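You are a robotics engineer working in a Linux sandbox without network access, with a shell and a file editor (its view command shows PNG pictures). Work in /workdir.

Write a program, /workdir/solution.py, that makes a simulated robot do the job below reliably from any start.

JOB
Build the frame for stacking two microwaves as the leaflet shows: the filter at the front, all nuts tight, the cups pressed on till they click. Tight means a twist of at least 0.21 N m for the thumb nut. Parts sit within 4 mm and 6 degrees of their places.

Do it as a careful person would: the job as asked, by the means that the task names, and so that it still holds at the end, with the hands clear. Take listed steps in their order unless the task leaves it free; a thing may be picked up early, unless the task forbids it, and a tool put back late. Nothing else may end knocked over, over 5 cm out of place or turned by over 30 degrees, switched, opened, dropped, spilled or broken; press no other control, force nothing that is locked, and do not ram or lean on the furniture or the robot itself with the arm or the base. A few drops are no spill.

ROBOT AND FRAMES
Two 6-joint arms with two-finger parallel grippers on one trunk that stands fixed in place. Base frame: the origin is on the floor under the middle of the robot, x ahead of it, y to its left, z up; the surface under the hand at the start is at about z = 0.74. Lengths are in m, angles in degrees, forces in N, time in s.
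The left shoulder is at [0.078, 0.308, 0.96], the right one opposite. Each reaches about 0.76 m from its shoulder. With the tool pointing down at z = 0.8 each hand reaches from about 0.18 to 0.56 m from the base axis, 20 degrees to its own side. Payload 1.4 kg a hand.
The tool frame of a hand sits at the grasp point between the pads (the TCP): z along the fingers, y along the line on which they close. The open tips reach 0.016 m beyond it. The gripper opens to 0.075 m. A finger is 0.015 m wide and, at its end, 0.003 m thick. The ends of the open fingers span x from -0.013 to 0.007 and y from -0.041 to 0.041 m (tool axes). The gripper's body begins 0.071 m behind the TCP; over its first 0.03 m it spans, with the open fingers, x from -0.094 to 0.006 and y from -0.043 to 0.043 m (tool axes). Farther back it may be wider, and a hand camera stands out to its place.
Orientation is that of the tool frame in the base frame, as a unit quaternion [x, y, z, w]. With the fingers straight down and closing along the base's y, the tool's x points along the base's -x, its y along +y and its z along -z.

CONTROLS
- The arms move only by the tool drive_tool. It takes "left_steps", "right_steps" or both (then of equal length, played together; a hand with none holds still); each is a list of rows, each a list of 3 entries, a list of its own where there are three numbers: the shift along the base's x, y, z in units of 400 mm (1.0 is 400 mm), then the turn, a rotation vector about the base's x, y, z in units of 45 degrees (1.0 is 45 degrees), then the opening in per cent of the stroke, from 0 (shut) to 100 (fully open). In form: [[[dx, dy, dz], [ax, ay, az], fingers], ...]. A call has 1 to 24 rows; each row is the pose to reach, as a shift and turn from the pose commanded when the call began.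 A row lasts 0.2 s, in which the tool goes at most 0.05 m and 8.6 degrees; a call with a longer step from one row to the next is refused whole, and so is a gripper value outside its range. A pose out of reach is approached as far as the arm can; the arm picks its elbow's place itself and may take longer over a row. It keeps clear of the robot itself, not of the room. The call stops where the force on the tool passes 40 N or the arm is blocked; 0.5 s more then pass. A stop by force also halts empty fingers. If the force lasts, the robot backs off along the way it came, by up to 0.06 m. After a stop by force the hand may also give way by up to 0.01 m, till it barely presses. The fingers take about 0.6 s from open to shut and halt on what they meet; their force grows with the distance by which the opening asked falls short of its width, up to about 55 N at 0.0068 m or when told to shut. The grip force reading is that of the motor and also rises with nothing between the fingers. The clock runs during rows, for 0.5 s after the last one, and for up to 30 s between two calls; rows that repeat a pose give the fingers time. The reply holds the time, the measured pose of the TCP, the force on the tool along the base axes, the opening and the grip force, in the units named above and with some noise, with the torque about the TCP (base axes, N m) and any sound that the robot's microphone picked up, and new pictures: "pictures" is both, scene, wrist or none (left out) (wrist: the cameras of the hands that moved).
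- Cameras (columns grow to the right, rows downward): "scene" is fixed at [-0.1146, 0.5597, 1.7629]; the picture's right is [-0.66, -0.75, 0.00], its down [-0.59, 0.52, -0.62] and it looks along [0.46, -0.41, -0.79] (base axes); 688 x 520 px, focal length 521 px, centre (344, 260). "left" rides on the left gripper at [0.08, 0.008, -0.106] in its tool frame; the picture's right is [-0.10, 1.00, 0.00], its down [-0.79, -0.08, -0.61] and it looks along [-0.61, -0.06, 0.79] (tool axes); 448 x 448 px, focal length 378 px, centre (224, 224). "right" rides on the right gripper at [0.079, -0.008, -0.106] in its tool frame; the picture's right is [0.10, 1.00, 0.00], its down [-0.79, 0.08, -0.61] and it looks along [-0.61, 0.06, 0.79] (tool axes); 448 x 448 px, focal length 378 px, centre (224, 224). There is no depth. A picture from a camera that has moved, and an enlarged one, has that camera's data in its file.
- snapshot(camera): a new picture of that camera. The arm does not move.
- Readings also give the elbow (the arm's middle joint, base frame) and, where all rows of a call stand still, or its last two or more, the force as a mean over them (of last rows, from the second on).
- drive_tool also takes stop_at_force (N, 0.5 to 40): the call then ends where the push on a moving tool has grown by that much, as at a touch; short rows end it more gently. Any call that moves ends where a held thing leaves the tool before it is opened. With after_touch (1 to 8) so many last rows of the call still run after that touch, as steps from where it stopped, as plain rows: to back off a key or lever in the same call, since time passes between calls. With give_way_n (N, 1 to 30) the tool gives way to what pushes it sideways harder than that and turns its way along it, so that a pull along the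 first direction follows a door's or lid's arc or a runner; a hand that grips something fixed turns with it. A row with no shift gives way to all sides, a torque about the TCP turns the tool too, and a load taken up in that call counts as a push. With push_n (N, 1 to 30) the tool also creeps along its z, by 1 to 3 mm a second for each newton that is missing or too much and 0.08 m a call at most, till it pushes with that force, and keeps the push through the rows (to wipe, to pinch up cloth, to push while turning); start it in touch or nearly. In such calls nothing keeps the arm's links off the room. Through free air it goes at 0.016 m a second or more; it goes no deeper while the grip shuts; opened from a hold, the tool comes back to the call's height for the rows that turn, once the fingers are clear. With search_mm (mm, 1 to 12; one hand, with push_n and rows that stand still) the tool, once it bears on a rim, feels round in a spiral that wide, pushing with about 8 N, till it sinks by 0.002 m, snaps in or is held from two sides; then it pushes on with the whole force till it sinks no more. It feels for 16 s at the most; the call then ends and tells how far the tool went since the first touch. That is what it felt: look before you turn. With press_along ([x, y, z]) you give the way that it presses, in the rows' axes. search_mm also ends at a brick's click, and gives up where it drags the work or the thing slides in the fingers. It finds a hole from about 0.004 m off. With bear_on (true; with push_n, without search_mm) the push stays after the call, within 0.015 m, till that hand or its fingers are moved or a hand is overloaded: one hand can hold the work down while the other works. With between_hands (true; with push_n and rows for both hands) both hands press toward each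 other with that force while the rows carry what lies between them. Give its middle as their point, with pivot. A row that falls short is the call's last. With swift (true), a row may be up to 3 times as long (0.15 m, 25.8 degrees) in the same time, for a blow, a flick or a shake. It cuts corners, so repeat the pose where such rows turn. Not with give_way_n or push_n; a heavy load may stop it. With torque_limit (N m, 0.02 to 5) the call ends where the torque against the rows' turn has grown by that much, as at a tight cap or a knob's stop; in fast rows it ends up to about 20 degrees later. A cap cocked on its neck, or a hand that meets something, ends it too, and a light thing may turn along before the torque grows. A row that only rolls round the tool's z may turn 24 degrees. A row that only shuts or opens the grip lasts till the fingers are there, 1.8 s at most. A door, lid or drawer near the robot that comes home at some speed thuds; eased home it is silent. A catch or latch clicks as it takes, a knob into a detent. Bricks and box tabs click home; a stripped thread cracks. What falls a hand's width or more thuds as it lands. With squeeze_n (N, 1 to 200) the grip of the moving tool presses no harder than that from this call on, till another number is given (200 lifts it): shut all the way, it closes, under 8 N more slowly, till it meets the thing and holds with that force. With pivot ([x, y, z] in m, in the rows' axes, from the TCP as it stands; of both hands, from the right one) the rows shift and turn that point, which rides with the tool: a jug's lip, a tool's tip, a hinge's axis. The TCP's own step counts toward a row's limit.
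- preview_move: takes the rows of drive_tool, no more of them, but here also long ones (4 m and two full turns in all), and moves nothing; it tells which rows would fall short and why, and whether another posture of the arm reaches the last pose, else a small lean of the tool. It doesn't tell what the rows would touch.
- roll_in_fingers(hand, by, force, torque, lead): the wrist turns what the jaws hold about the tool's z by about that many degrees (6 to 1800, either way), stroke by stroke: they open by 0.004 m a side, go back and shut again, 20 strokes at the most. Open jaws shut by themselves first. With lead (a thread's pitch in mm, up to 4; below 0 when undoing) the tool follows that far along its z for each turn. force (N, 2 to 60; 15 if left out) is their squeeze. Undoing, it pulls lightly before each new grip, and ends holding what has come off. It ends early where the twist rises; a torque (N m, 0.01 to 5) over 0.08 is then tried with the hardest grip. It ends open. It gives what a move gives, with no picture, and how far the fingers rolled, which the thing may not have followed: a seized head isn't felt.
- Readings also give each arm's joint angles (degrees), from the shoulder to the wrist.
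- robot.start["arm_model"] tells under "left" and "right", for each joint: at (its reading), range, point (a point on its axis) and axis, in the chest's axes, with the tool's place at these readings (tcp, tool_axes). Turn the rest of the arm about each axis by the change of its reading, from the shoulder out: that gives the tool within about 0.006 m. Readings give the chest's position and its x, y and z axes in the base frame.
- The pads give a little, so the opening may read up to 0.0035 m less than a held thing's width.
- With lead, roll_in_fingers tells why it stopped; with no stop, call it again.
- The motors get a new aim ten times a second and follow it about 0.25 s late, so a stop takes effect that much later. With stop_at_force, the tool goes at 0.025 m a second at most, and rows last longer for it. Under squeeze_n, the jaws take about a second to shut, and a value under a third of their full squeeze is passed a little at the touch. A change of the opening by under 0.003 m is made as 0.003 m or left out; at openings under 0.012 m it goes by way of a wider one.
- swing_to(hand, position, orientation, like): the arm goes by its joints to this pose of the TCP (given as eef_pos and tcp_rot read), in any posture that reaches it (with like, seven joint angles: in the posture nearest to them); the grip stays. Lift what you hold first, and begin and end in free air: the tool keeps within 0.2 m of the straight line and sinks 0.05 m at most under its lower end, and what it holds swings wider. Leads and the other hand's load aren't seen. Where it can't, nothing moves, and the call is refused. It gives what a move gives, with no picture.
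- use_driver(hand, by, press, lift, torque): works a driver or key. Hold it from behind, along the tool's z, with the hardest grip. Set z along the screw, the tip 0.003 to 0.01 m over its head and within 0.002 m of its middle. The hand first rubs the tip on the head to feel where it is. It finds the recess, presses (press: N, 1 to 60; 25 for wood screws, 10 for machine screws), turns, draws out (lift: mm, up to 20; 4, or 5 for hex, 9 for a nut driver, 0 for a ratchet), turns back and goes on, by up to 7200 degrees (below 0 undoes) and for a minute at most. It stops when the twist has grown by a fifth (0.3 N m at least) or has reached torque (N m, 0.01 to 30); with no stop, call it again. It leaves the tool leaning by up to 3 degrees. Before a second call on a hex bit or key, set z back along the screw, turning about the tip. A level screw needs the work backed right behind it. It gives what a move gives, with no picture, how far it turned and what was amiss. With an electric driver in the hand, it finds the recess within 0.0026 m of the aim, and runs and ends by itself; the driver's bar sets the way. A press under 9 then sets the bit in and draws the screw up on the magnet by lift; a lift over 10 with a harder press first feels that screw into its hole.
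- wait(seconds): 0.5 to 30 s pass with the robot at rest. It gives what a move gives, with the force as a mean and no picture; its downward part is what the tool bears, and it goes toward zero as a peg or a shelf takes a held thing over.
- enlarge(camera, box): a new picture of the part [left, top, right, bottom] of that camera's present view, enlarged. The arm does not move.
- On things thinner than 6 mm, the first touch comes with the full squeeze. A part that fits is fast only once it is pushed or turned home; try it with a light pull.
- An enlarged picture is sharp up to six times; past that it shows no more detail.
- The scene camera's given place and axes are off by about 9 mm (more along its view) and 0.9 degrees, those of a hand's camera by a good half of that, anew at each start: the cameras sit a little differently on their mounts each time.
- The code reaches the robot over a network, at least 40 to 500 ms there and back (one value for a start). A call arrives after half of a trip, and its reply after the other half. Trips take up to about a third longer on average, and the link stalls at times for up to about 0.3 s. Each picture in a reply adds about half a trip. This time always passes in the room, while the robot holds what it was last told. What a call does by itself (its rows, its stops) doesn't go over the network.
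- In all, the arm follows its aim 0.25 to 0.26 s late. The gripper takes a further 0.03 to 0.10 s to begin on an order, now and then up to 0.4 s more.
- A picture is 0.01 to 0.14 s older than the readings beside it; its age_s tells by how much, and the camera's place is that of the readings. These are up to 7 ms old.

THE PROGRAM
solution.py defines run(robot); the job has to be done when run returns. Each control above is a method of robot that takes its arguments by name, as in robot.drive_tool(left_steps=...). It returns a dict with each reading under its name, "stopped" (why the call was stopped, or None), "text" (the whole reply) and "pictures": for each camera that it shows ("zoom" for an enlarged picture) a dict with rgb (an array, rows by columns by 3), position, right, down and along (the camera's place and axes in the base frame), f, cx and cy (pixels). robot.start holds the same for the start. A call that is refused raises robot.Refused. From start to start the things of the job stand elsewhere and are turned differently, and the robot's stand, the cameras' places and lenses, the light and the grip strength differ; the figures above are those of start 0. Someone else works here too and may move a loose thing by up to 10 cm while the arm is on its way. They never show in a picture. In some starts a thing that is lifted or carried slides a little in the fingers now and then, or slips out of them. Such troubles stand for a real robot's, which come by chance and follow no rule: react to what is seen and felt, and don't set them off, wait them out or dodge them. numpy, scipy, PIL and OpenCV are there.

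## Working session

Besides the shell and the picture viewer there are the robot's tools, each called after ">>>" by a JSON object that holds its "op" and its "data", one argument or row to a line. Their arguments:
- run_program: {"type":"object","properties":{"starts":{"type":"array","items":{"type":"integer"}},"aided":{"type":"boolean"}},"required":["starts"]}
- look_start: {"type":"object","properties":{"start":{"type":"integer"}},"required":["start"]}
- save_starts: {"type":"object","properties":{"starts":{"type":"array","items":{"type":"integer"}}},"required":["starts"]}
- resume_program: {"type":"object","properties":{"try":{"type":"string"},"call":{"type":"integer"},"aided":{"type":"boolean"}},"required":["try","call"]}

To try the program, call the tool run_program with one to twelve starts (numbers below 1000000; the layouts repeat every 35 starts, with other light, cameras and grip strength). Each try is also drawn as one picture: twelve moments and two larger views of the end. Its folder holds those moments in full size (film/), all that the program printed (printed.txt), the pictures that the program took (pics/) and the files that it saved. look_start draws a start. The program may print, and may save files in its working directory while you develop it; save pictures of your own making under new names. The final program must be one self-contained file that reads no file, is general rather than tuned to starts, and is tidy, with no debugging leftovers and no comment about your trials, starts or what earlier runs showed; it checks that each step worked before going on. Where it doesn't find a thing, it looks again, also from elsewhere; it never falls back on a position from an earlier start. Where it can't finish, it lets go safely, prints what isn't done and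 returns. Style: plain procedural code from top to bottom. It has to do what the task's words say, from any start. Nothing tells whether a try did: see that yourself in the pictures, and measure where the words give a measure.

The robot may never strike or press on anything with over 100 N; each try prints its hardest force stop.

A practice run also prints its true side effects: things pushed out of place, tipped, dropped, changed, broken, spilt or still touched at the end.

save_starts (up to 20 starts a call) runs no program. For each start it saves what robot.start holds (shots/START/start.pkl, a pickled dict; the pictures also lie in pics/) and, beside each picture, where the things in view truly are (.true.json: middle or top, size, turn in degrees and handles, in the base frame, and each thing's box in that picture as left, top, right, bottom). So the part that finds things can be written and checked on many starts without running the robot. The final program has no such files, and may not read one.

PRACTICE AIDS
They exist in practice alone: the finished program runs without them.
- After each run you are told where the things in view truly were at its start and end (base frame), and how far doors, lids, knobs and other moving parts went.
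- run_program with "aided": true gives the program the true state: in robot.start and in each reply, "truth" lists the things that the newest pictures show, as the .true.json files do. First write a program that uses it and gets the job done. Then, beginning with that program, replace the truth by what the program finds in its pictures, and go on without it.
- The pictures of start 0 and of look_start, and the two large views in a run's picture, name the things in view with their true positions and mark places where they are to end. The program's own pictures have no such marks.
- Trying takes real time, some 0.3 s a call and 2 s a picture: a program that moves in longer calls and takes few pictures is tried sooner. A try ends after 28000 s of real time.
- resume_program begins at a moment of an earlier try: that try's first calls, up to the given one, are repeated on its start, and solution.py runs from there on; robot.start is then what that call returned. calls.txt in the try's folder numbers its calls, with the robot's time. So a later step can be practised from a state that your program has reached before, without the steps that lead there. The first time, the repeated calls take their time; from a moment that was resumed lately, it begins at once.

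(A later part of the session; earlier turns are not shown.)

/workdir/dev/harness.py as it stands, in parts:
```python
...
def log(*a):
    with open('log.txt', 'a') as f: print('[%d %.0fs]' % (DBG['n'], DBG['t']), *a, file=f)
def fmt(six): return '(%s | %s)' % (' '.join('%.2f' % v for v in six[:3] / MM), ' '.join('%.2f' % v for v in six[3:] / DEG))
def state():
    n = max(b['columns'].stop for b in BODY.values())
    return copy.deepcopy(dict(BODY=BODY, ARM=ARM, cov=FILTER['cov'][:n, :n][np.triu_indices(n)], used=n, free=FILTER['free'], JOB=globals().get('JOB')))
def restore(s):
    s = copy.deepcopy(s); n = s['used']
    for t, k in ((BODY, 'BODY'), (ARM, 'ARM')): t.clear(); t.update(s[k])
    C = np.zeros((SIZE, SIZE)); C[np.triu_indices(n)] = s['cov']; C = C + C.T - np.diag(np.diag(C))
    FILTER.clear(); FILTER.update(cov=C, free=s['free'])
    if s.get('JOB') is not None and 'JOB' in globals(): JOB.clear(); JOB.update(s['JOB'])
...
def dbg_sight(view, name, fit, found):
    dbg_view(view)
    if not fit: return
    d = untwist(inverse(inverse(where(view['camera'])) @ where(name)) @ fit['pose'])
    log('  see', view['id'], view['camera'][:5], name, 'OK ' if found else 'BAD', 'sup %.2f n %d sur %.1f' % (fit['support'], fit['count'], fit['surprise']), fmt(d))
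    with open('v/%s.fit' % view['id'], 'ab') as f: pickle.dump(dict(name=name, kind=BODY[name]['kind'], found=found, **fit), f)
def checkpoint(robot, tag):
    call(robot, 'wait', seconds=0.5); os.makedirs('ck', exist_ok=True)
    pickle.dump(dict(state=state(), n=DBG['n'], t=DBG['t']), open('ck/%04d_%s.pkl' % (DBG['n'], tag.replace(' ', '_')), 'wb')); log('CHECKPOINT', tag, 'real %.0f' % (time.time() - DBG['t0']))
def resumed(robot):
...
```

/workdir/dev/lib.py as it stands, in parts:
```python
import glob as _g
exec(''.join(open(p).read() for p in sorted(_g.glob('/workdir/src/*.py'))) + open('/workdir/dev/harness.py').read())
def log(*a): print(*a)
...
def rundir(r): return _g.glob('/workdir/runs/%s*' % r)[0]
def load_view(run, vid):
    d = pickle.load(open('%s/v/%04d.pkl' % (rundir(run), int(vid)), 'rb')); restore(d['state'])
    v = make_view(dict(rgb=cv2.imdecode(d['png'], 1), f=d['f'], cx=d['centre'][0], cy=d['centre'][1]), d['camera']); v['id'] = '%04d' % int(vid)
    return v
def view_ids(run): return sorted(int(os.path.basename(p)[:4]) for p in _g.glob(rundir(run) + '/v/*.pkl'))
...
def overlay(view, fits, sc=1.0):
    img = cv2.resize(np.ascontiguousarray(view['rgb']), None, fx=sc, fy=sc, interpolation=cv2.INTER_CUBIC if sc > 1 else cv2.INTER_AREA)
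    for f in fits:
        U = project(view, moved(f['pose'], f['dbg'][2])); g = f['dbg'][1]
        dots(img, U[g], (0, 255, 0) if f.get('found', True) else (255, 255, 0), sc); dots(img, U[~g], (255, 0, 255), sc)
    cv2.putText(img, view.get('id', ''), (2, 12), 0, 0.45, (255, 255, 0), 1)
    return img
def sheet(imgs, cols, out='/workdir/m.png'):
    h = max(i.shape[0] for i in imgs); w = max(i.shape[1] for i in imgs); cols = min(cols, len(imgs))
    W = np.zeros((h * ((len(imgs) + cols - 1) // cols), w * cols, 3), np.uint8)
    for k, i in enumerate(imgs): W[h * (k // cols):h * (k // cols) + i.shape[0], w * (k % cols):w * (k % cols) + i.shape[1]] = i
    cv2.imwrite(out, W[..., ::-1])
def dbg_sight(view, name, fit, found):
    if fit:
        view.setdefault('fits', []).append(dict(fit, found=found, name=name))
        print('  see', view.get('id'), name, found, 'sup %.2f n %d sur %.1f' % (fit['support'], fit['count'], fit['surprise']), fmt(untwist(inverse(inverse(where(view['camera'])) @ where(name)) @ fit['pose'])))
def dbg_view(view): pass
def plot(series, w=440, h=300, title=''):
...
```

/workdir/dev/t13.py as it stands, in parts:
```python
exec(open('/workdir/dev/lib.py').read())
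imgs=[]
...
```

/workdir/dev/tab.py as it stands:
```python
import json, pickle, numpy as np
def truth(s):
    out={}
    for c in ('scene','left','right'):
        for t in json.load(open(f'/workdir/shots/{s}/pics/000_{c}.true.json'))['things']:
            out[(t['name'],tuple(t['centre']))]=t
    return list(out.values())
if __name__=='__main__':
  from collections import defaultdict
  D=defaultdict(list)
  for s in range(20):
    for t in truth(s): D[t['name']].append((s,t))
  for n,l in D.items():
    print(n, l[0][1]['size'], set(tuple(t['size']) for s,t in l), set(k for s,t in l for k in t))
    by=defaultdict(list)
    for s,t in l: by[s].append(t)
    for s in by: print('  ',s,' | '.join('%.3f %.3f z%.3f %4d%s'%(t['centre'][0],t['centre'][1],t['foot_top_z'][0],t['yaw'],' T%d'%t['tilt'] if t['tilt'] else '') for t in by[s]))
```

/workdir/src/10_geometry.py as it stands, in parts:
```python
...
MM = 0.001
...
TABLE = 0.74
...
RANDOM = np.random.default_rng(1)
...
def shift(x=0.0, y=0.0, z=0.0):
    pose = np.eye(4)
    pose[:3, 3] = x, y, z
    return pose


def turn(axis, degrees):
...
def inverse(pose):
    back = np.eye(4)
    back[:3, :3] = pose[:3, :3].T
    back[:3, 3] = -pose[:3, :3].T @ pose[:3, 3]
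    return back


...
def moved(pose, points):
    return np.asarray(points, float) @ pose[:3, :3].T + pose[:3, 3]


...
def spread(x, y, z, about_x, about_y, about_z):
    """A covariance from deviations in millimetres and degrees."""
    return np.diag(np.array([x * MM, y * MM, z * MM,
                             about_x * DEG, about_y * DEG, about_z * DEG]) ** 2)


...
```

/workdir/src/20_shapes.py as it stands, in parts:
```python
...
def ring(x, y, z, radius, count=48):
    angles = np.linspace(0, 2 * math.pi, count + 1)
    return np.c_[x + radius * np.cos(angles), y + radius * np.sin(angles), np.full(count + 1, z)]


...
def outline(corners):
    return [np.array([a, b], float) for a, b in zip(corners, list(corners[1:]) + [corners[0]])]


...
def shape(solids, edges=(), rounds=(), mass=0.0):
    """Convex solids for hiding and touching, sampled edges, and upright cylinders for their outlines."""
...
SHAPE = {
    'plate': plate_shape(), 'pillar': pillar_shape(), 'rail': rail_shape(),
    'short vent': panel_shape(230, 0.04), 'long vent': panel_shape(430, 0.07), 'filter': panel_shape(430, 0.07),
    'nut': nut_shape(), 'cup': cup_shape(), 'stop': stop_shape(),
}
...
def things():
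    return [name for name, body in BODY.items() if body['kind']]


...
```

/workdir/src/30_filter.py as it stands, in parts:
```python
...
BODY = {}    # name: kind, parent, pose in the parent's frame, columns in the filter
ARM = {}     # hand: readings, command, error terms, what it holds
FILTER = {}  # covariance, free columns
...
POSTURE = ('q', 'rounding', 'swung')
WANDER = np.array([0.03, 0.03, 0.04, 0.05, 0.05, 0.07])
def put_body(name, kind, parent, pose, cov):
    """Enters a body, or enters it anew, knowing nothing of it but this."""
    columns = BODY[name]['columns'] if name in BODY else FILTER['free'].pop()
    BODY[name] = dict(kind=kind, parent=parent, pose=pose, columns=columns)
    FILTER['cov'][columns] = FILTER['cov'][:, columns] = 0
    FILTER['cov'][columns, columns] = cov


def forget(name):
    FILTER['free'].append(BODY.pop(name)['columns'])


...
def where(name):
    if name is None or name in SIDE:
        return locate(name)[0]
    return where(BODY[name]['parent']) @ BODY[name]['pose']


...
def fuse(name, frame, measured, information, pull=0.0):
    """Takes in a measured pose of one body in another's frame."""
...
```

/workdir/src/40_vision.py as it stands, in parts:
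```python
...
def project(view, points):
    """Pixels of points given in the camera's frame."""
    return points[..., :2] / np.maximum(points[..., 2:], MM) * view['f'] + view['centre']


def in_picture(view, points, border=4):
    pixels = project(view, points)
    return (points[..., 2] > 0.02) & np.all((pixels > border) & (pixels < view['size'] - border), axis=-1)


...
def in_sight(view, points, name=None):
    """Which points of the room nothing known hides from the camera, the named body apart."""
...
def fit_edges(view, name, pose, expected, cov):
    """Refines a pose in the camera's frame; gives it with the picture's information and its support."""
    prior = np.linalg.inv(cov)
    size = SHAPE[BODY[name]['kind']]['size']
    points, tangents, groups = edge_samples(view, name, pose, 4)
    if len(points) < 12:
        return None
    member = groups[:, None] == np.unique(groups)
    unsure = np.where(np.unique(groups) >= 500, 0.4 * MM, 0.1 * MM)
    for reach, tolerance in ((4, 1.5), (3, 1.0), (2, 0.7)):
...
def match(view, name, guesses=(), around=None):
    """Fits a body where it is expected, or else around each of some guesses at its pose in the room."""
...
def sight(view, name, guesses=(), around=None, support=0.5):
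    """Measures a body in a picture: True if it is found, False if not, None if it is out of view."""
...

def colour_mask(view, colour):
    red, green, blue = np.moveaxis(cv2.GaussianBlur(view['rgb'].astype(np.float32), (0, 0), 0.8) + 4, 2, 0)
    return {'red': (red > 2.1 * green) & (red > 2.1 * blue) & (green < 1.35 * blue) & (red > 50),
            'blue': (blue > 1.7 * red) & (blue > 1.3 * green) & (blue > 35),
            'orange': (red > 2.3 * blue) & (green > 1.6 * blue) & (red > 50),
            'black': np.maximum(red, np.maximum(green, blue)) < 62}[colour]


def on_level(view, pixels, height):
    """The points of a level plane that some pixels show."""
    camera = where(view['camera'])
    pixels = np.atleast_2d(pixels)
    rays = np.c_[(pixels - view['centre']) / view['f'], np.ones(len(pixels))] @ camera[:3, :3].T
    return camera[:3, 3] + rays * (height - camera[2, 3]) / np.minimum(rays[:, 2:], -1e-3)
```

View /workdir/m.png

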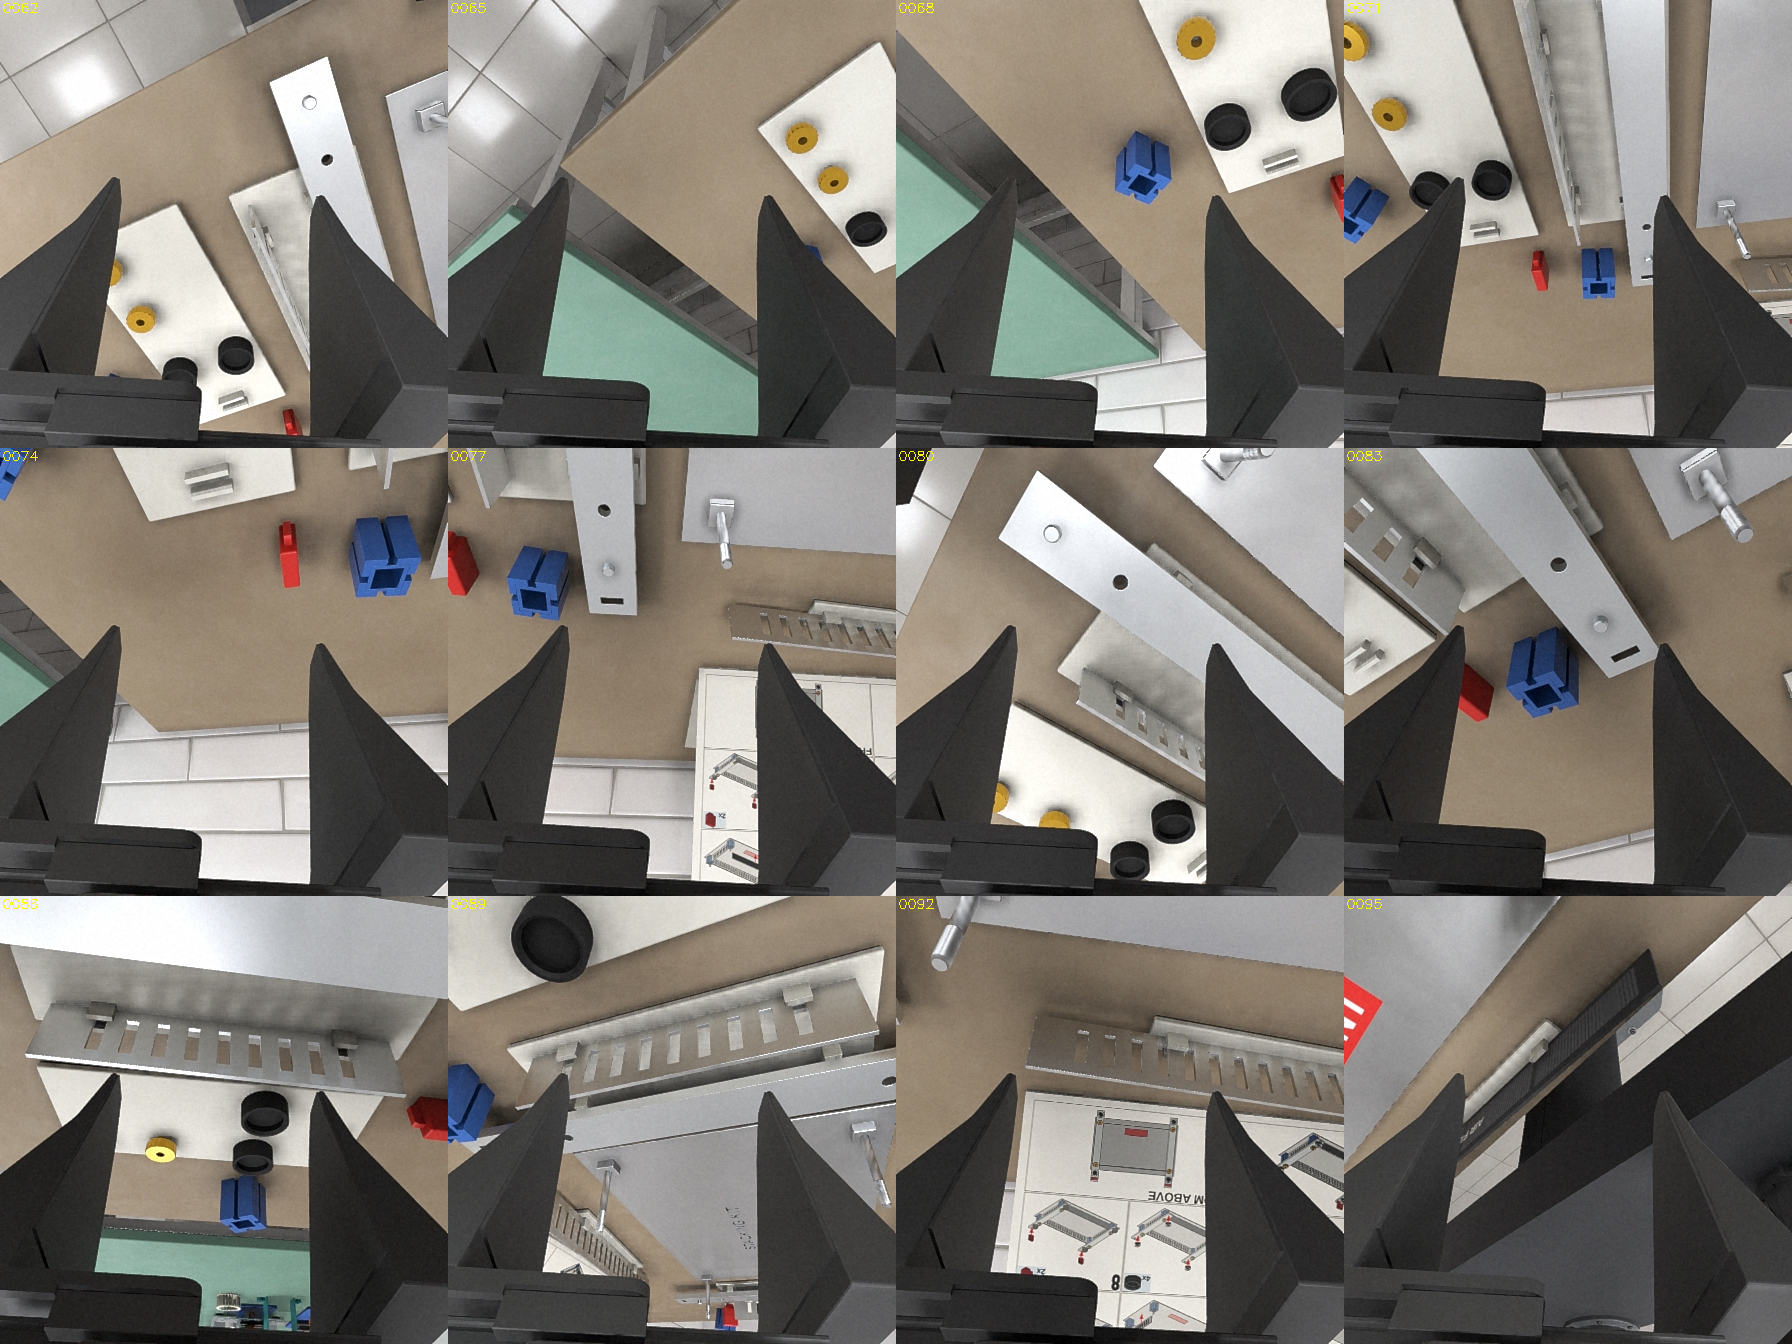

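```bash
cd /workdir; cat > src/45_discover.py <<'E'
# ---------------------------------------------------------------- finding the small parts by their colour

COLOUR = {'pillar': 'blue', 'nut': 'orange', 'cup': 'black', 'stop': 'red'}
# The ways in which each of them can rest, with the height of its middle.
RESTS = {
    'pillar': [shift(z=0.025), shift(z=0.02) @ turn(0, 90)],
    'nut': [shift(z=0.00725), shift(z=0.0145) @ turn(0, 90)],
    'cup': [shift(z=0.009), shift(z=0.009) @ turn(0, 180), shift(z=0.02) @ turn(0, 90)],
    'stop': [shift(z=0.0245), shift(z=0.007) @ turn(1, 90), shift(z=0.018) @ turn(0, 90), shift(z=0.0245) @ turn(0, 180)],
}
COMPASS = ring(0, 0, 0, 1, 16)[:-1, :2]


def outlines(view, kind, poses):
    """For poses in the camera's frame: the pixel of the part's middle, and the steps from it to its outline."""
    pixels = project(view, SHAPE[kind]['corners'] @ poses[:, :3, :3].transpose(0, 2, 1) + poses[:, None, :3, 3])
    rims = np.take_along_axis(pixels, np.argmax(pixels @ COMPASS.T, axis=1)[:, :, None], axis=1)
    middles = project(view, poses[:, None, :3, 3])
    return middles, np.concatenate([rims, (rims + np.roll(rims, 1, axis=1)) / 2], axis=1) - middles


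def sample(image, pixels):
    return cv2.remap(image, np.float32(pixels - 0.5), None, cv2.INTER_LINEAR, borderMode=cv2.BORDER_REPLICATE)


def colour_share(view, name, pose):
    """How much of a part at this pose in the room shows its colour, and how much of it is in sight."""
    kind, camera = BODY[name]['kind'], where(view['camera'])
    local = inverse(camera) @ pose
    middles, steps = outlines(view, kind, local[None])
    pixels = np.concatenate([middles + steps * share for share in (0.45, 0.8)], axis=1)
    points = np.c_[(pixels[0] - view['centre']) / view['f'], np.ones(pixels.shape[1])] * local[2, 3]
    seen = in_picture(view, points) & in_sight(view, moved(camera, points), name)
    return sample(colour_mask(view, COLOUR[kind]), pixels)[0][seen].sum() / max(seen.sum(), 1), seen.mean()


def rest_guesses(view, kind, pixels):
    """For each way of resting, the pose on the table whose outline best fits the colour round some pixels."""
    mask = cv2.GaussianBlur(colour_mask(view, COLOUR[kind]), (0, 0), 1.5)
    back, guesses = inverse(where(view['camera'])), []
    for rest in RESTS[kind]:
        level = TABLE + 0.004
        places = on_level(view, pixels[RANDOM.integers(len(pixels), size=300)], level + rest[2, 3])
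        tries = np.c_[places[:, :2], np.full(300, level), RANDOM.normal(size=(300, 2)) * 0.02, RANDOM.uniform(-3.2, 3.2, 300)]
        for scatter in (1, 0.6, 0.35, 0.2):
            poses = np.tile(np.eye(4), (len(tries), 1, 1))
            poses[:, :3, :3] = Rotation.from_euler('ZYX', tries[:, :2:-1]).as_matrix()
            poses[:, :3, 3] = tries[:, :3]
            middles, steps = outlines(view, kind, back @ poses @ rest)
            scores = sum(weight * sample(mask, middles + steps * share).mean(axis=1)
                         for share, weight in ((0.5, 0.3), (0.88, 0.7), (1.14, -0.6)))
            order = np.argsort(np.sum((tries[:, 3:5] / 0.9) ** 2, axis=1) + ((tries[:, 2] - level) / 0.05) ** 2 - scores)
            tries = np.repeat(tries[order[:10]], 15, axis=0)
            tries += RANDOM.normal(size=tries.shape) * (0.004, 0.004, 0.003, 0.1, 0.1, 0.3) * scatter * (np.arange(150) % 15 > 0)[:, None]
        guesses.append((scores[order[0]], poses[order[0]] @ rest))
    return sorted(guesses, key=lambda guess: -guess[0])


def enter_part(view, kind, pixels):
    """Fits a new part of this kind round some pixels, and enters it if it is borne out."""
    name = next('%s %d' % (kind, number) for number in range(1, 99) if '%s %d' % (kind, number) not in BODY)
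    guesses, fits = rest_guesses(view, kind, pixels), []
    for score, pose in guesses:
        if score > max(0.55, guesses[0][0] - 0.15):
            put_body(name, kind, None, pose, spread(5, 5, 5, 8, 8, 8))
            fit = match(view, name, [pose], spread(1.5, 1.5, 1.5, 5, 5, 5))
            if fit:
                fits.append((fit['support'] + score, pose, fit))
    if fits:
        _, pose, fit = max(fits, key=lambda entry: entry[0])
        put_body(name, kind, None, pose, spread(5, 5, 5, 8, 8, 8))
        share, seen = colour_share(view, name, where(view['camera']) @ fit['pose'])
        found = fit['support'] > 0.45 and share > 0.85 and seen > 0.7
        dbg_sight(view, name, dict(fit, note='new %s share %.2f seen %.2f' % (['%.2f' % g[0] for g in guesses], share, seen)), found)  #dbg
        if found:
            fuse(name, view['camera'], fit['pose'], fit['information'], fit['pull'])
            return
    if name in BODY:
        forget(name)


def loose(kind):
    return [name for name, body in BODY.items() if body['kind'] == kind and body['parent'] is None]


def review(view):
    """Brings the loose small parts up to date: measures them, forgets those that are gone, enters new ones."""
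    camera = where(view['camera'])
    for kind, colour in COLOUR.items():
        for name in loose(kind):
            if colour_share(view, name, where(name))[1] > 0.6:
                sight(view, name, support=0.45)
                if colour_share(view, name, where(name))[0] < 0.75:
                    forget(name)
        mask = np.uint8(colour_mask(view, colour)[2::4, 2::4])
        pixels = np.argwhere(mask)[:, ::-1] * 4 + 2.5
        for _ in range(6):
            points = on_level(view, pixels, TABLE + 0.012)
            own = moved(inverse(where('plate')), points)
            keep = ((np.abs(points - (0.46, 0, TABLE)) < (0.38, 0.9, 1)).all(axis=1)
                    & (np.linalg.norm(points - camera[:3, 3], axis=1) < 0.55))
            if colour == 'red':
                keep &= ~(np.abs(own[:, :2] - (-0.09, 0)) < (0.036, 0.086)).all(axis=1)
            pixels = pixels[keep][in_sight(view, points[keep])] if keep.any() else pixels[keep]
            if len(pixels) < 8:
                break
            points = on_level(view, pixels, TABLE + 0.012)
            gaps = np.linalg.norm(points[::len(points) // 200 + 1, None] - points, axis=2)
            near = gaps[np.argmax((gaps < 0.015).sum(axis=1))]
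            if (near < 0.02).sum() < 8 or not FILTER['free']:
                break
            enter_part(view, kind, pixels[near < 0.02])
            pixels = pixels[near > 0.025]


E
python3 - <<'E'
p='/workdir/src/40_vision.py'; s=open(p).read()
a=s.index('def colour_mask'); b=s.index('def on_level')
s=s[:a]+'''def colour_mask(view, colour):
    if colour not in view:
        red, green, blue = np.moveaxis(cv2.GaussianBlur(view['rgb'].astype(np.float32), (0, 0), 0.8) + 4, 2, 0)
        view.update(red=(red > 2.1 * green) & (red > 2.1 * blue) & (green < 1.35 * blue) & (red > 50),
                    blue=(blue > 1.7 * red) & (blue > 1.3 * green) & (blue > 35),
                    orange=(red > 2.0 * blue) & (green > 1.6 * blue) & (red > 50),
                    black=np.maximum(red, np.maximum(green, blue)) < 62)
    return np.float32(view[colour])


'''+s[b:]
open(p,'w').write(s)
p='/workdir/dev/harness.py'; s=open(p).read()
s=s.replace("fit['surprise']), fmt(d))","fit['surprise']), fmt(d), fit.get('note', ''))")
open(p,'w').write(s)
p='/workdir/dev/lib.py'; s=open(p).read()
s=s.replace("@ fit['pose'])))\ndef dbg_view","@ fit['pose'])), fit.get('note', ''))\ndef dbg_view").replace("        print('  see'","        if VERBOSE[0]: print('  see'")
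s+='''
VERBOSE = [True]
def replay_view(run, i):
    """Loads a view but keeps the present filter, taking over only the arms' postures."""
    keep = state(); v = load_view(run, i); post = {h: {k: ARM[h][k] for k in POSTURE + ('opening', 'read')} for h in ARM}; restore(keep)
    for h, arm in ARM.items():
        k = np.exp(-np.linalg.norm(post[h]['q'] - arm['q']) / 40); w = slice(arm['columns'].stop - 6, arm['columns'].stop)
        FILTER['cov'][w] *= k; FILTER['cov'][:, w] *= k; FILTER['cov'][w, w] += np.diag(WANDER ** 2 * (1 - k ** 2)); arm['terms'][-6:] *= k; arm.update(post[h])
    return v
sys_path = __import__('sys').path; sys_path.insert(0, '/workdir/dev')
from tab import truth as start_truth
TRUE_NAME = {'pillar': 'corner pillar', 'nut': 'thumb nut', 'cup': 'foot cup', 'stop': 'rear stop', 'rail': 'top rail', 'short vent': 'short vent panel', 'long vent': 'long vent panel', 'filter': 'air filter', 'plate': 'stacking plate'}
'''
open(p,'w').write(s)
E
cat > dev/t14.py <<'E'
import sys
exec(open('/workdir/dev/lib.py').read())
VERBOSE[0] = len(sys.argv) == 2
for s in sys.argv[1:]:
    run='016_start%s'%s; import glob; run=run+'/'
    ids=[i for i in view_ids(run) if i>int(open(rundir(run)+'/log.txt').read().split('CHECKPOINT')[0].split('[')[-1].split()[0])]
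    load_view(run,ids[0]); imgs=[]; t=time.time()
    for i in ids:
        v=replay_view(run,i); review(v); imgs.append(overlay(v,v.get('fits',[]),1))
    T=start_truth(int(s)); out=[]
    for n in sorted(things()):
        if n=='plate': continue
        P=where(n); c=[t for t in T if t['name']==TRUE_NAME[BODY[n]['kind']] and np.linalg.norm(np.array(t['centre'])-P[:3,3])<0.03]
        out.append('%s %s T%.0f'%(n[:1]+n[-1], np.round((P[:3,3]-c[0]['centre'])/MM).astype(int).tolist() if c else np.round(P[:3,3],2).tolist(), math.degrees(math.acos(P[2,2]))))
    print(s,[len(loose(k)) for k in COLOUR],'%.0fs'%(time.time()-t),' '.join(out).replace(', ',','))
    pickle.dump(state(),open('/tmp/s%s.pkl'%s,'wb'))
sheet(imgs[:6]+imgs[12:18],4)
E
python3 dev/t14.py 0 1 3 5 6 8 11 16 19 15
```

```text
Traceback (most recent call last):
  File "/workdir/dev/t14.py", line 7, in <module>
    load_view(run,ids[0]); imgs=[]; t=time.time()
                  ~~~^^^
IndexError: list index out of range
```

```bash
cd /workdir; sed -i "s#def rundir(r): return .*#def rundir(r): return (_g.glob('/workdir/runs/%s' % r) or sorted(_g.glob('/workdir/runs/%s*' % r)))[0]#" dev/lib.py; sed -i "s#; import glob; run=run+'/'##; s#split('CHECKPOINT')\[0\].split('\[')\[-1\].split()\[0\]#split('CHECKPOINT')[0].split('\\\\n')[-1][1:].split()[0]#" dev/t14.py; sed -n 5,7p dev/t14.py;  python3 dev/t14.py 0 1 3 5 6 8 11 16 19 15
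```

```text
    run='016_start%s'%s
    ids=[i for i in view_ids(run) if i>int(open(rundir(run)+'/log.txt').read().split('CHECKPOINT')[0].split('\n')[-1][1:].split()[0])]
    load_view(run,ids[0]); imgs=[]; t=time.time()
0 [4, 4, 5, 2] 7s c1 [0.45,-0.45,0.76] T180 c2 [0.46,-0.55,0.76] T180 c3 [0.24,-0.16,0.77] T107 c4 [-11,6,1] T179 c5 [0.49,0.49,0.76] T180 n1 [0.35,-0.53,0.75] T2 n2 [0.28,-0.53,0.75] T2 n3 [-19,21,-7] T0 n4 [-10,6,1] T4 p1 [-11,6,1] T0 p2 [-9,0,-1] T0 p3 [-11,6,1] T0 p4 [0.48,0.61,0.78] T5 s1 [-6,0,-10] T1 s2 [-11,6,1] T1
1 [4, 3, 5, 2] 8s c1 [0.45,-0.47,0.76] T180 c2 [0.45,-0.54,0.76] T179 c3 [0.45,0.47,0.76] T179 c4 [-1,3,2] T179 c5 [0.22,0.14,0.76] T106 n1 [0.36,-0.54,0.76] T2 n2 [-1,3,3] T1 n3 [5,0,-8] T1 p1 [7,-1,-1] T1 p2 [6,0,0] T0 p3 [-2,1,3] T1 p4 [-1,2,1] T0 s1 [8,0,-10] T1 s2 [6,7,-2] T3
3 [3, 4, 4, 2] 8s c1 [0.48,-0.42,0.76] T179 c2 [0.47,-0.35,0.76] T180 c3 [0.48,0.58,0.76] T180 c4 [12,6,-2] T180 n1 [0.24,-0.47,0.74] T3 n2 [0.38,-0.44,0.75] T0 n3 [12,4,0] T1 n4 [14,6,-3] T4 p1 [12,4,-2] T0 p2 [14,2,-1] T0 p3 [11,5,1] T1 s1 [13,1,-2] T90 s2 [18,8,-6] T1
5 [3, 4, 4, 2] 8s c1 [0.45,-0.45,0.76] T179 c2 [0.45,-0.38,0.76] T180 c3 [22,-6,-2] T179 c4 [0.47,0.56,0.76] T180 n1 [0.27,-0.43,0.75] T5 n2 [0.36,-0.44,0.75] T4 n3 [24,-1,-6] T2 n4 [22,-4,-2] T5 p1 [-1,-12,-1] T0 p2 [18,-4,-2] T11 p3 [23,-4,-2] T0 s1 [5,-15,-1] T1 s2 [22,-11,-5] T1
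6 [2, 3, 6, 1] 9s c1 [0.39,-0.47,0.76] T179 c2 [0.39,-0.54,0.76] T179 c3 [0.39,-0.51,0.77] T96 c4 [-15,5,-2] T180 c5 [-15,4,-2] T180 c6 [0.15,0.22,0.76] T91 n1 [-16,6,-2] T7 n2 [0.3,-0.54,0.75] T2 n3 [-15,5,-2] T3 p1 [-13,1,2] T0 p2 [-15,4,-3] T1 s1 [-10,7,-8] T1
8 [4, 5, 4, 2] 9s c1 [0.5,-0.48,0.76] T180 c2 [0.5,-0.41,0.76] T180 c3 [-1,10,0] T179 c4 [0.49,0.56,0.76] T180 n1 [0.36,-0.47,0.75] T5 n2 [0.41,-0.48,0.75] T2 n3 [0.36,-0.47,0.76] T14 n4 [-2,9,0] T4 n5 [2,10,-8] T6 p1 [11,1,-1] T0 p2 [10,7,1] T0 p3 [-1,4,-2] T0 p4 [-1,7,-2] T0 s1 [13,-13,-7] T84 s2 [2,11,0] T2
11 [3, 4, 10, 2] 10s c1 [0.42,-0.47,0.75] T179 c0 [0.24,0.19,0.76] T101 c2 [0.3,-0.79,0.77] T78 c3 [0.36,-0.79,0.76] T109 c4 [0.43,-0.54,0.75] T180 c5 [0.35,-0.77,0.77] T104 c6 [0.23,-0.17,0.77] T72 c7 [0.62,-0.39,0.76] T80 c8 [5,5,-2] T180 c9 [0.5,0.48,0.76] T179 n1 [0.25,-0.56,0.75] T3 n2 [0.32,-0.56,0.75] T2 n3 [5,5,-2] T1 n4 [6,7,-5] T1 p1 [10,1,-3] T11 p2 [9,2,-3] T77 p3 [4,6,-2] T1 s1 [10,2,-3] T0 s2 [12,9,1] T179
16 [3, 4, 5, 2] 10s c1 [0.4,-0.47,0.76] T179 c2 [0.41,-0.53,0.76] T179 c3 [0.15,-0.34,0.77] T91 c4 [3,-1,0] T180 c5 [4,-1,0] T180 n1 [0.24,-0.54,0.75] T6 n2 [0.29,-0.54,0.76] T7 n3 [4,0,0] T2 n4 [6,-1,-4] T6 p1 [-7,-10,-4] T15 p2 [-6,-5,1] T10 p3 [3,-4,-1] T0 s1 [0.38,-0.61,0.76] T1 s2 [3,5,-9] T1
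19 [2, 4, 11, 2] 11s c1 [0.16,-0.42,0.77] T90 c0 [16,8,9] T87 c1 [0.47,0.42,0.76] T179 c2 [0.5,-0.61,0.76] T179 c3 [0.49,-0.54,0.76] T179 c4 [0.21,-0.23,0.76] T73 c5 [0.18,-0.2,0.77] T113 c6 [0.22,-0.19,0.76] T73 c7 [0.18,0.44,0.76] T87 c8 [22,-3,0] T179 c9 [0.45,0.58,0.77] T89 n1 [0.35,-0.61,0.75] T1 n2 [0.41,-0.61,0.75] T2 n3 [21,-3,1] T1 n4 [23,0,-4] T3 p1 [12,-18,-11] T6 p2 [23,-3,1] T1 s1 [7,-10,-8] T0 s2 [20,-2,0] T89
15 [4, 1, 9, 2] 9s c1 [0.47,-0.63,0.76] T179 c2 [0.47,-0.56,0.76] T179 c3 [0.62,-0.45,0.76] T88 c4 [0.21,-0.27,0.77] T109 c5 [1,14,-3] T180 c6 [0.5,0.41,0.75] T180 c7 [0.22,0.11,0.77] T105 c8 [0.17,0.12,0.76] T90 c9 [0.22,0.07,0.76] T90 n1 [1,12,-3] T3 p1 [20,7,2] T0 p2 [16,9,-2] T73 p3 [1,13,-3] T10 p4 [1,6,-2] T0 s1 [20,8,-1] T89 s2 [4,16,-5] T2
```

View /workdir/m.png

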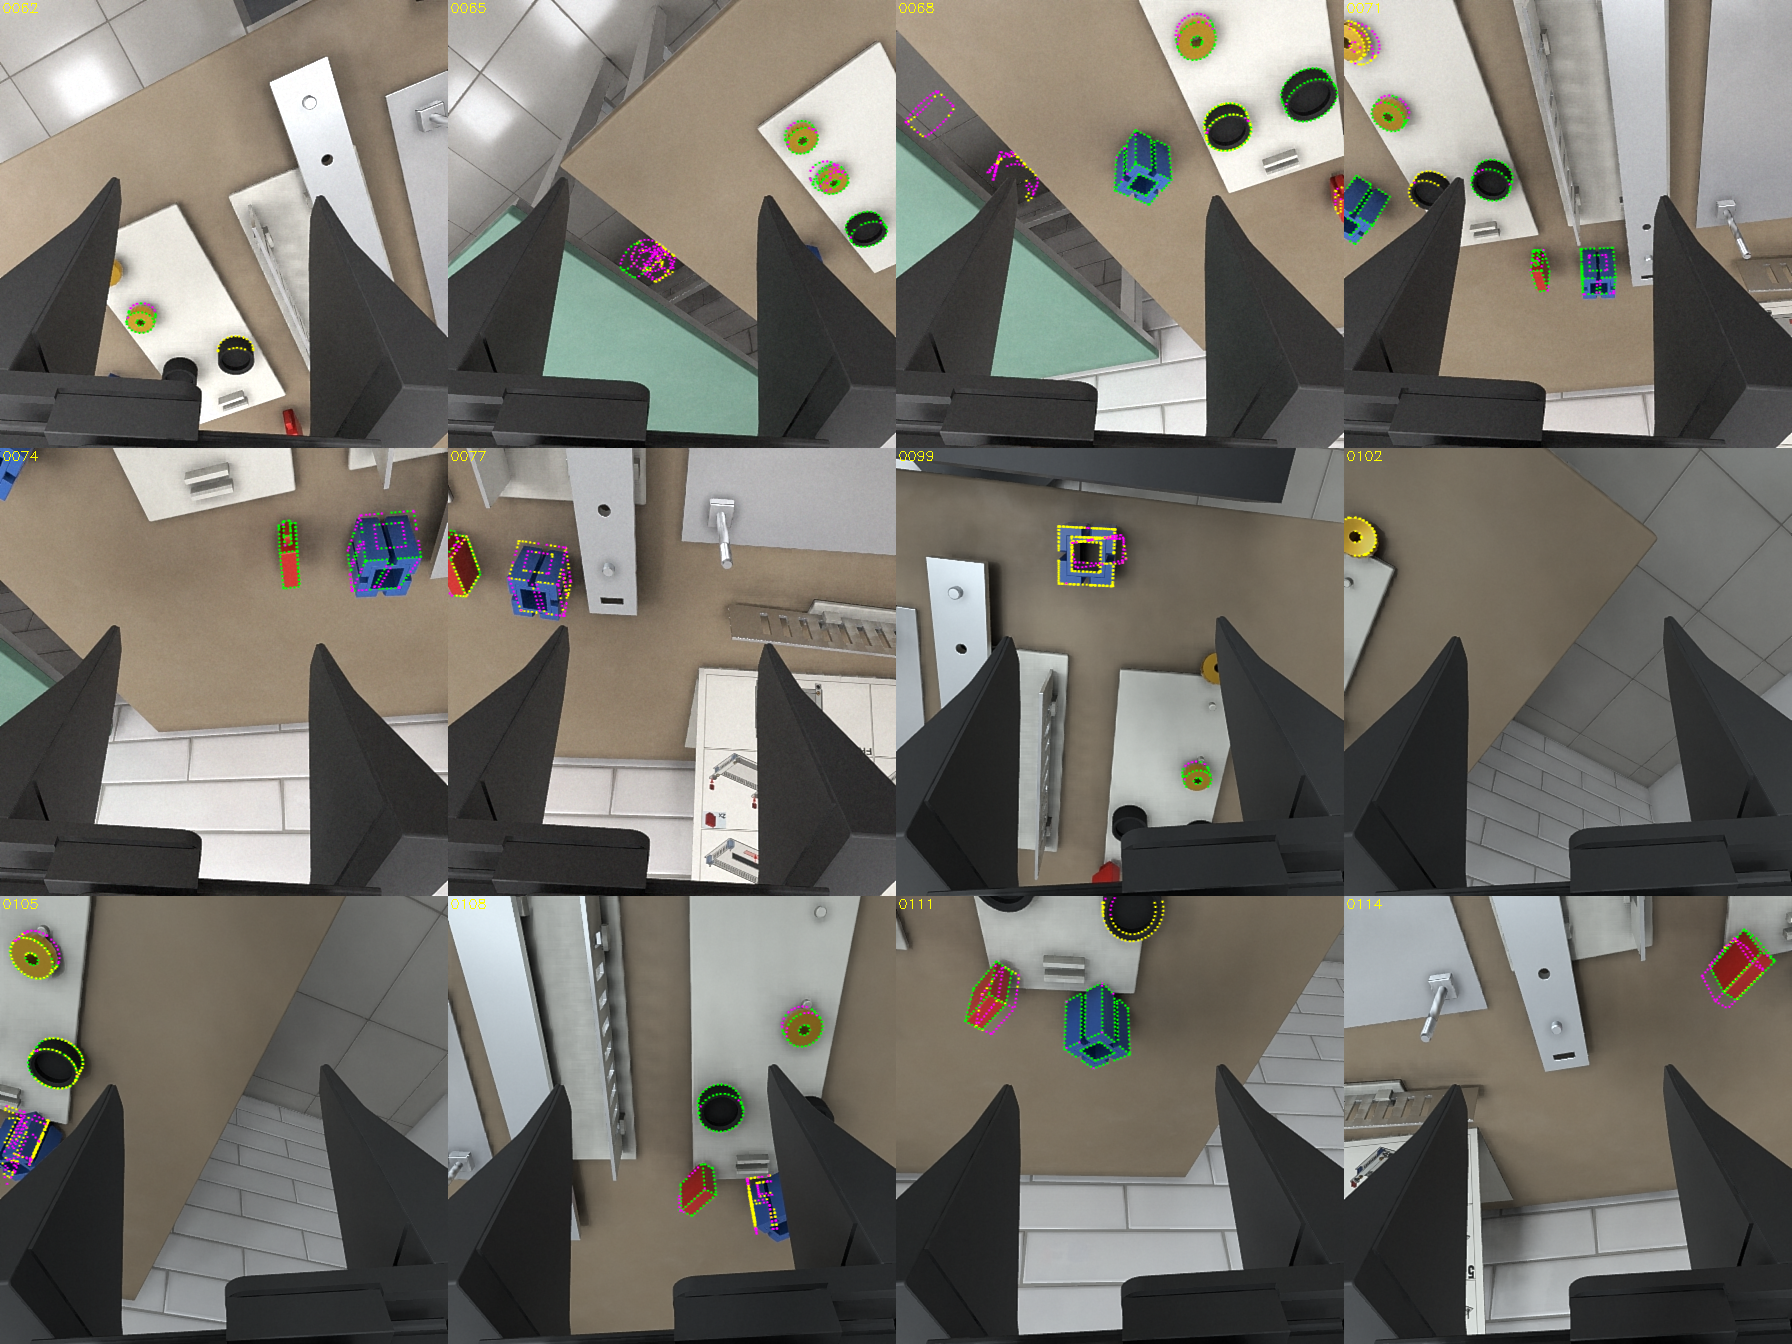

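```bash
cd /workdir; python3 - <<'E'
exec(open('/workdir/dev/lib.py').read())
out=[]
for s in (0,1,3,5,6,8,11,15,16,19):
    run='016_start%d'%s; ids=view_ids(run); v=load_view(run,ids[20]); w=load_view(run,ids[32])
    out.append(np.vstack([v['rgb'][:260:,:],w['rgb'][:260,:]]))
sheet([cv2.resize(o,None,fx=0.8,fy=0.8,interpolation=cv2.INTER_AREA) for o in out],5,'/workdir/m2.png')
E
```

```text
(no output)
```

View /workdir/m2.png

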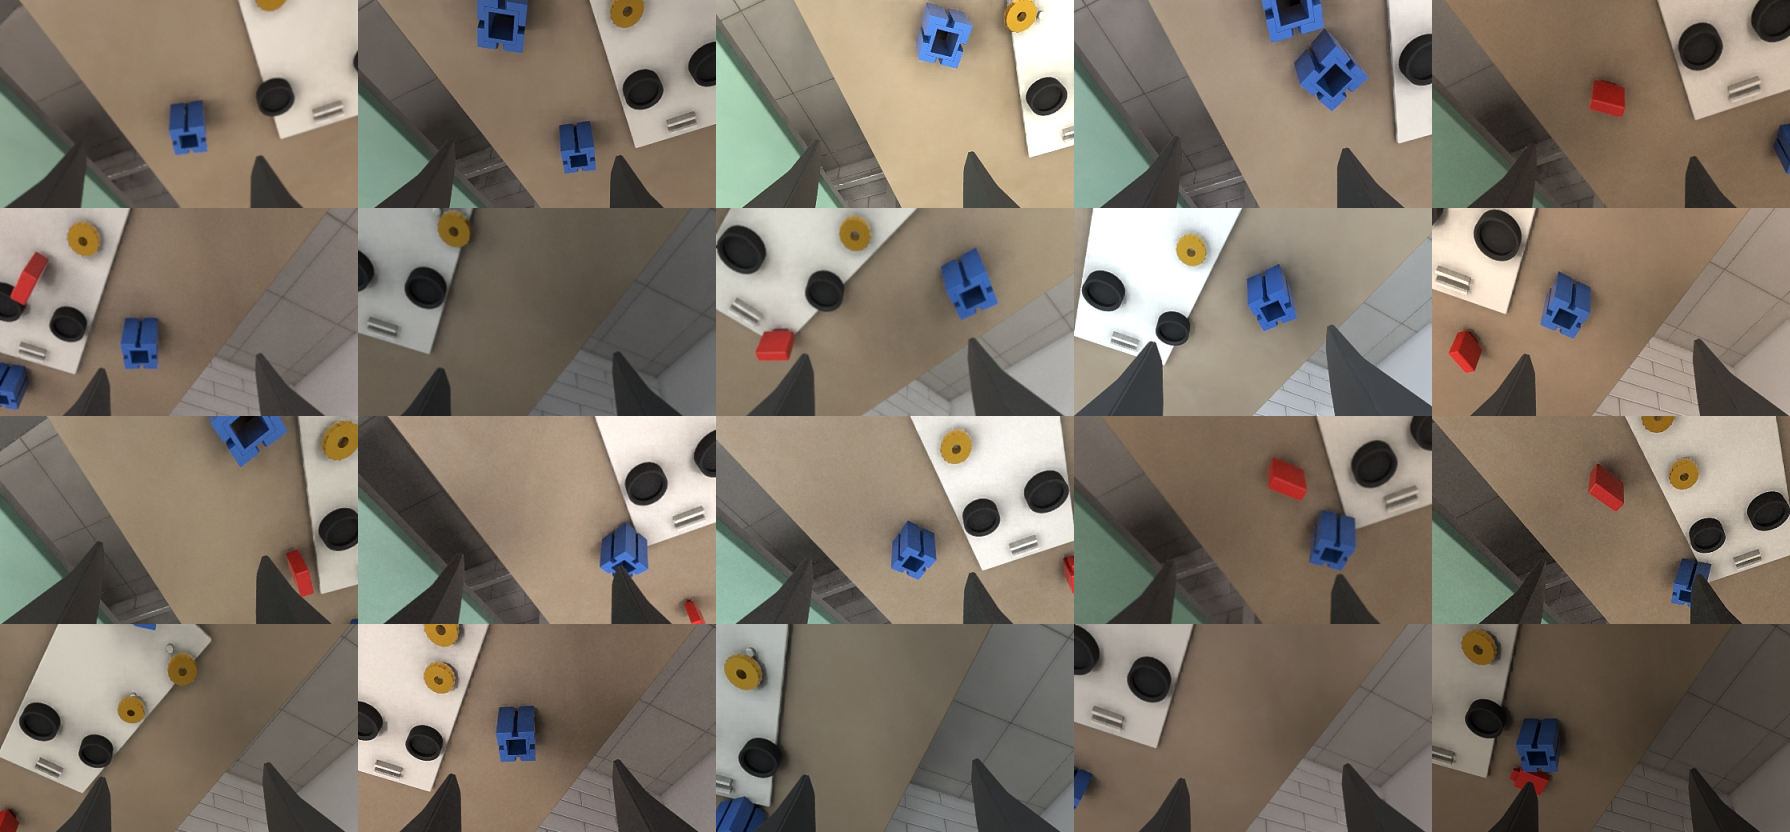

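```bash
cd /workdir; python3 - <<'E'
exec(open('/workdir/dev/lib.py').read())
ims=[cv2.imread('runs/005_start0/pics/%s_zoom.png'%n)[...,::-1] for n in ('003','006','010','013','016','020')]
print([i.shape for i in ims])
ims=[cv2.resize((255*(i/255.)**0.75).astype(np.uint8),(560,560),interpolation=cv2.INTER_AREA) for i in ims]
sheet(ims,3)
E
```

```text
[(448, 448, 3), (448, 448, 3), (448, 448, 3), (448, 448, 3), (448, 448, 3), (448, 448, 3)]
```

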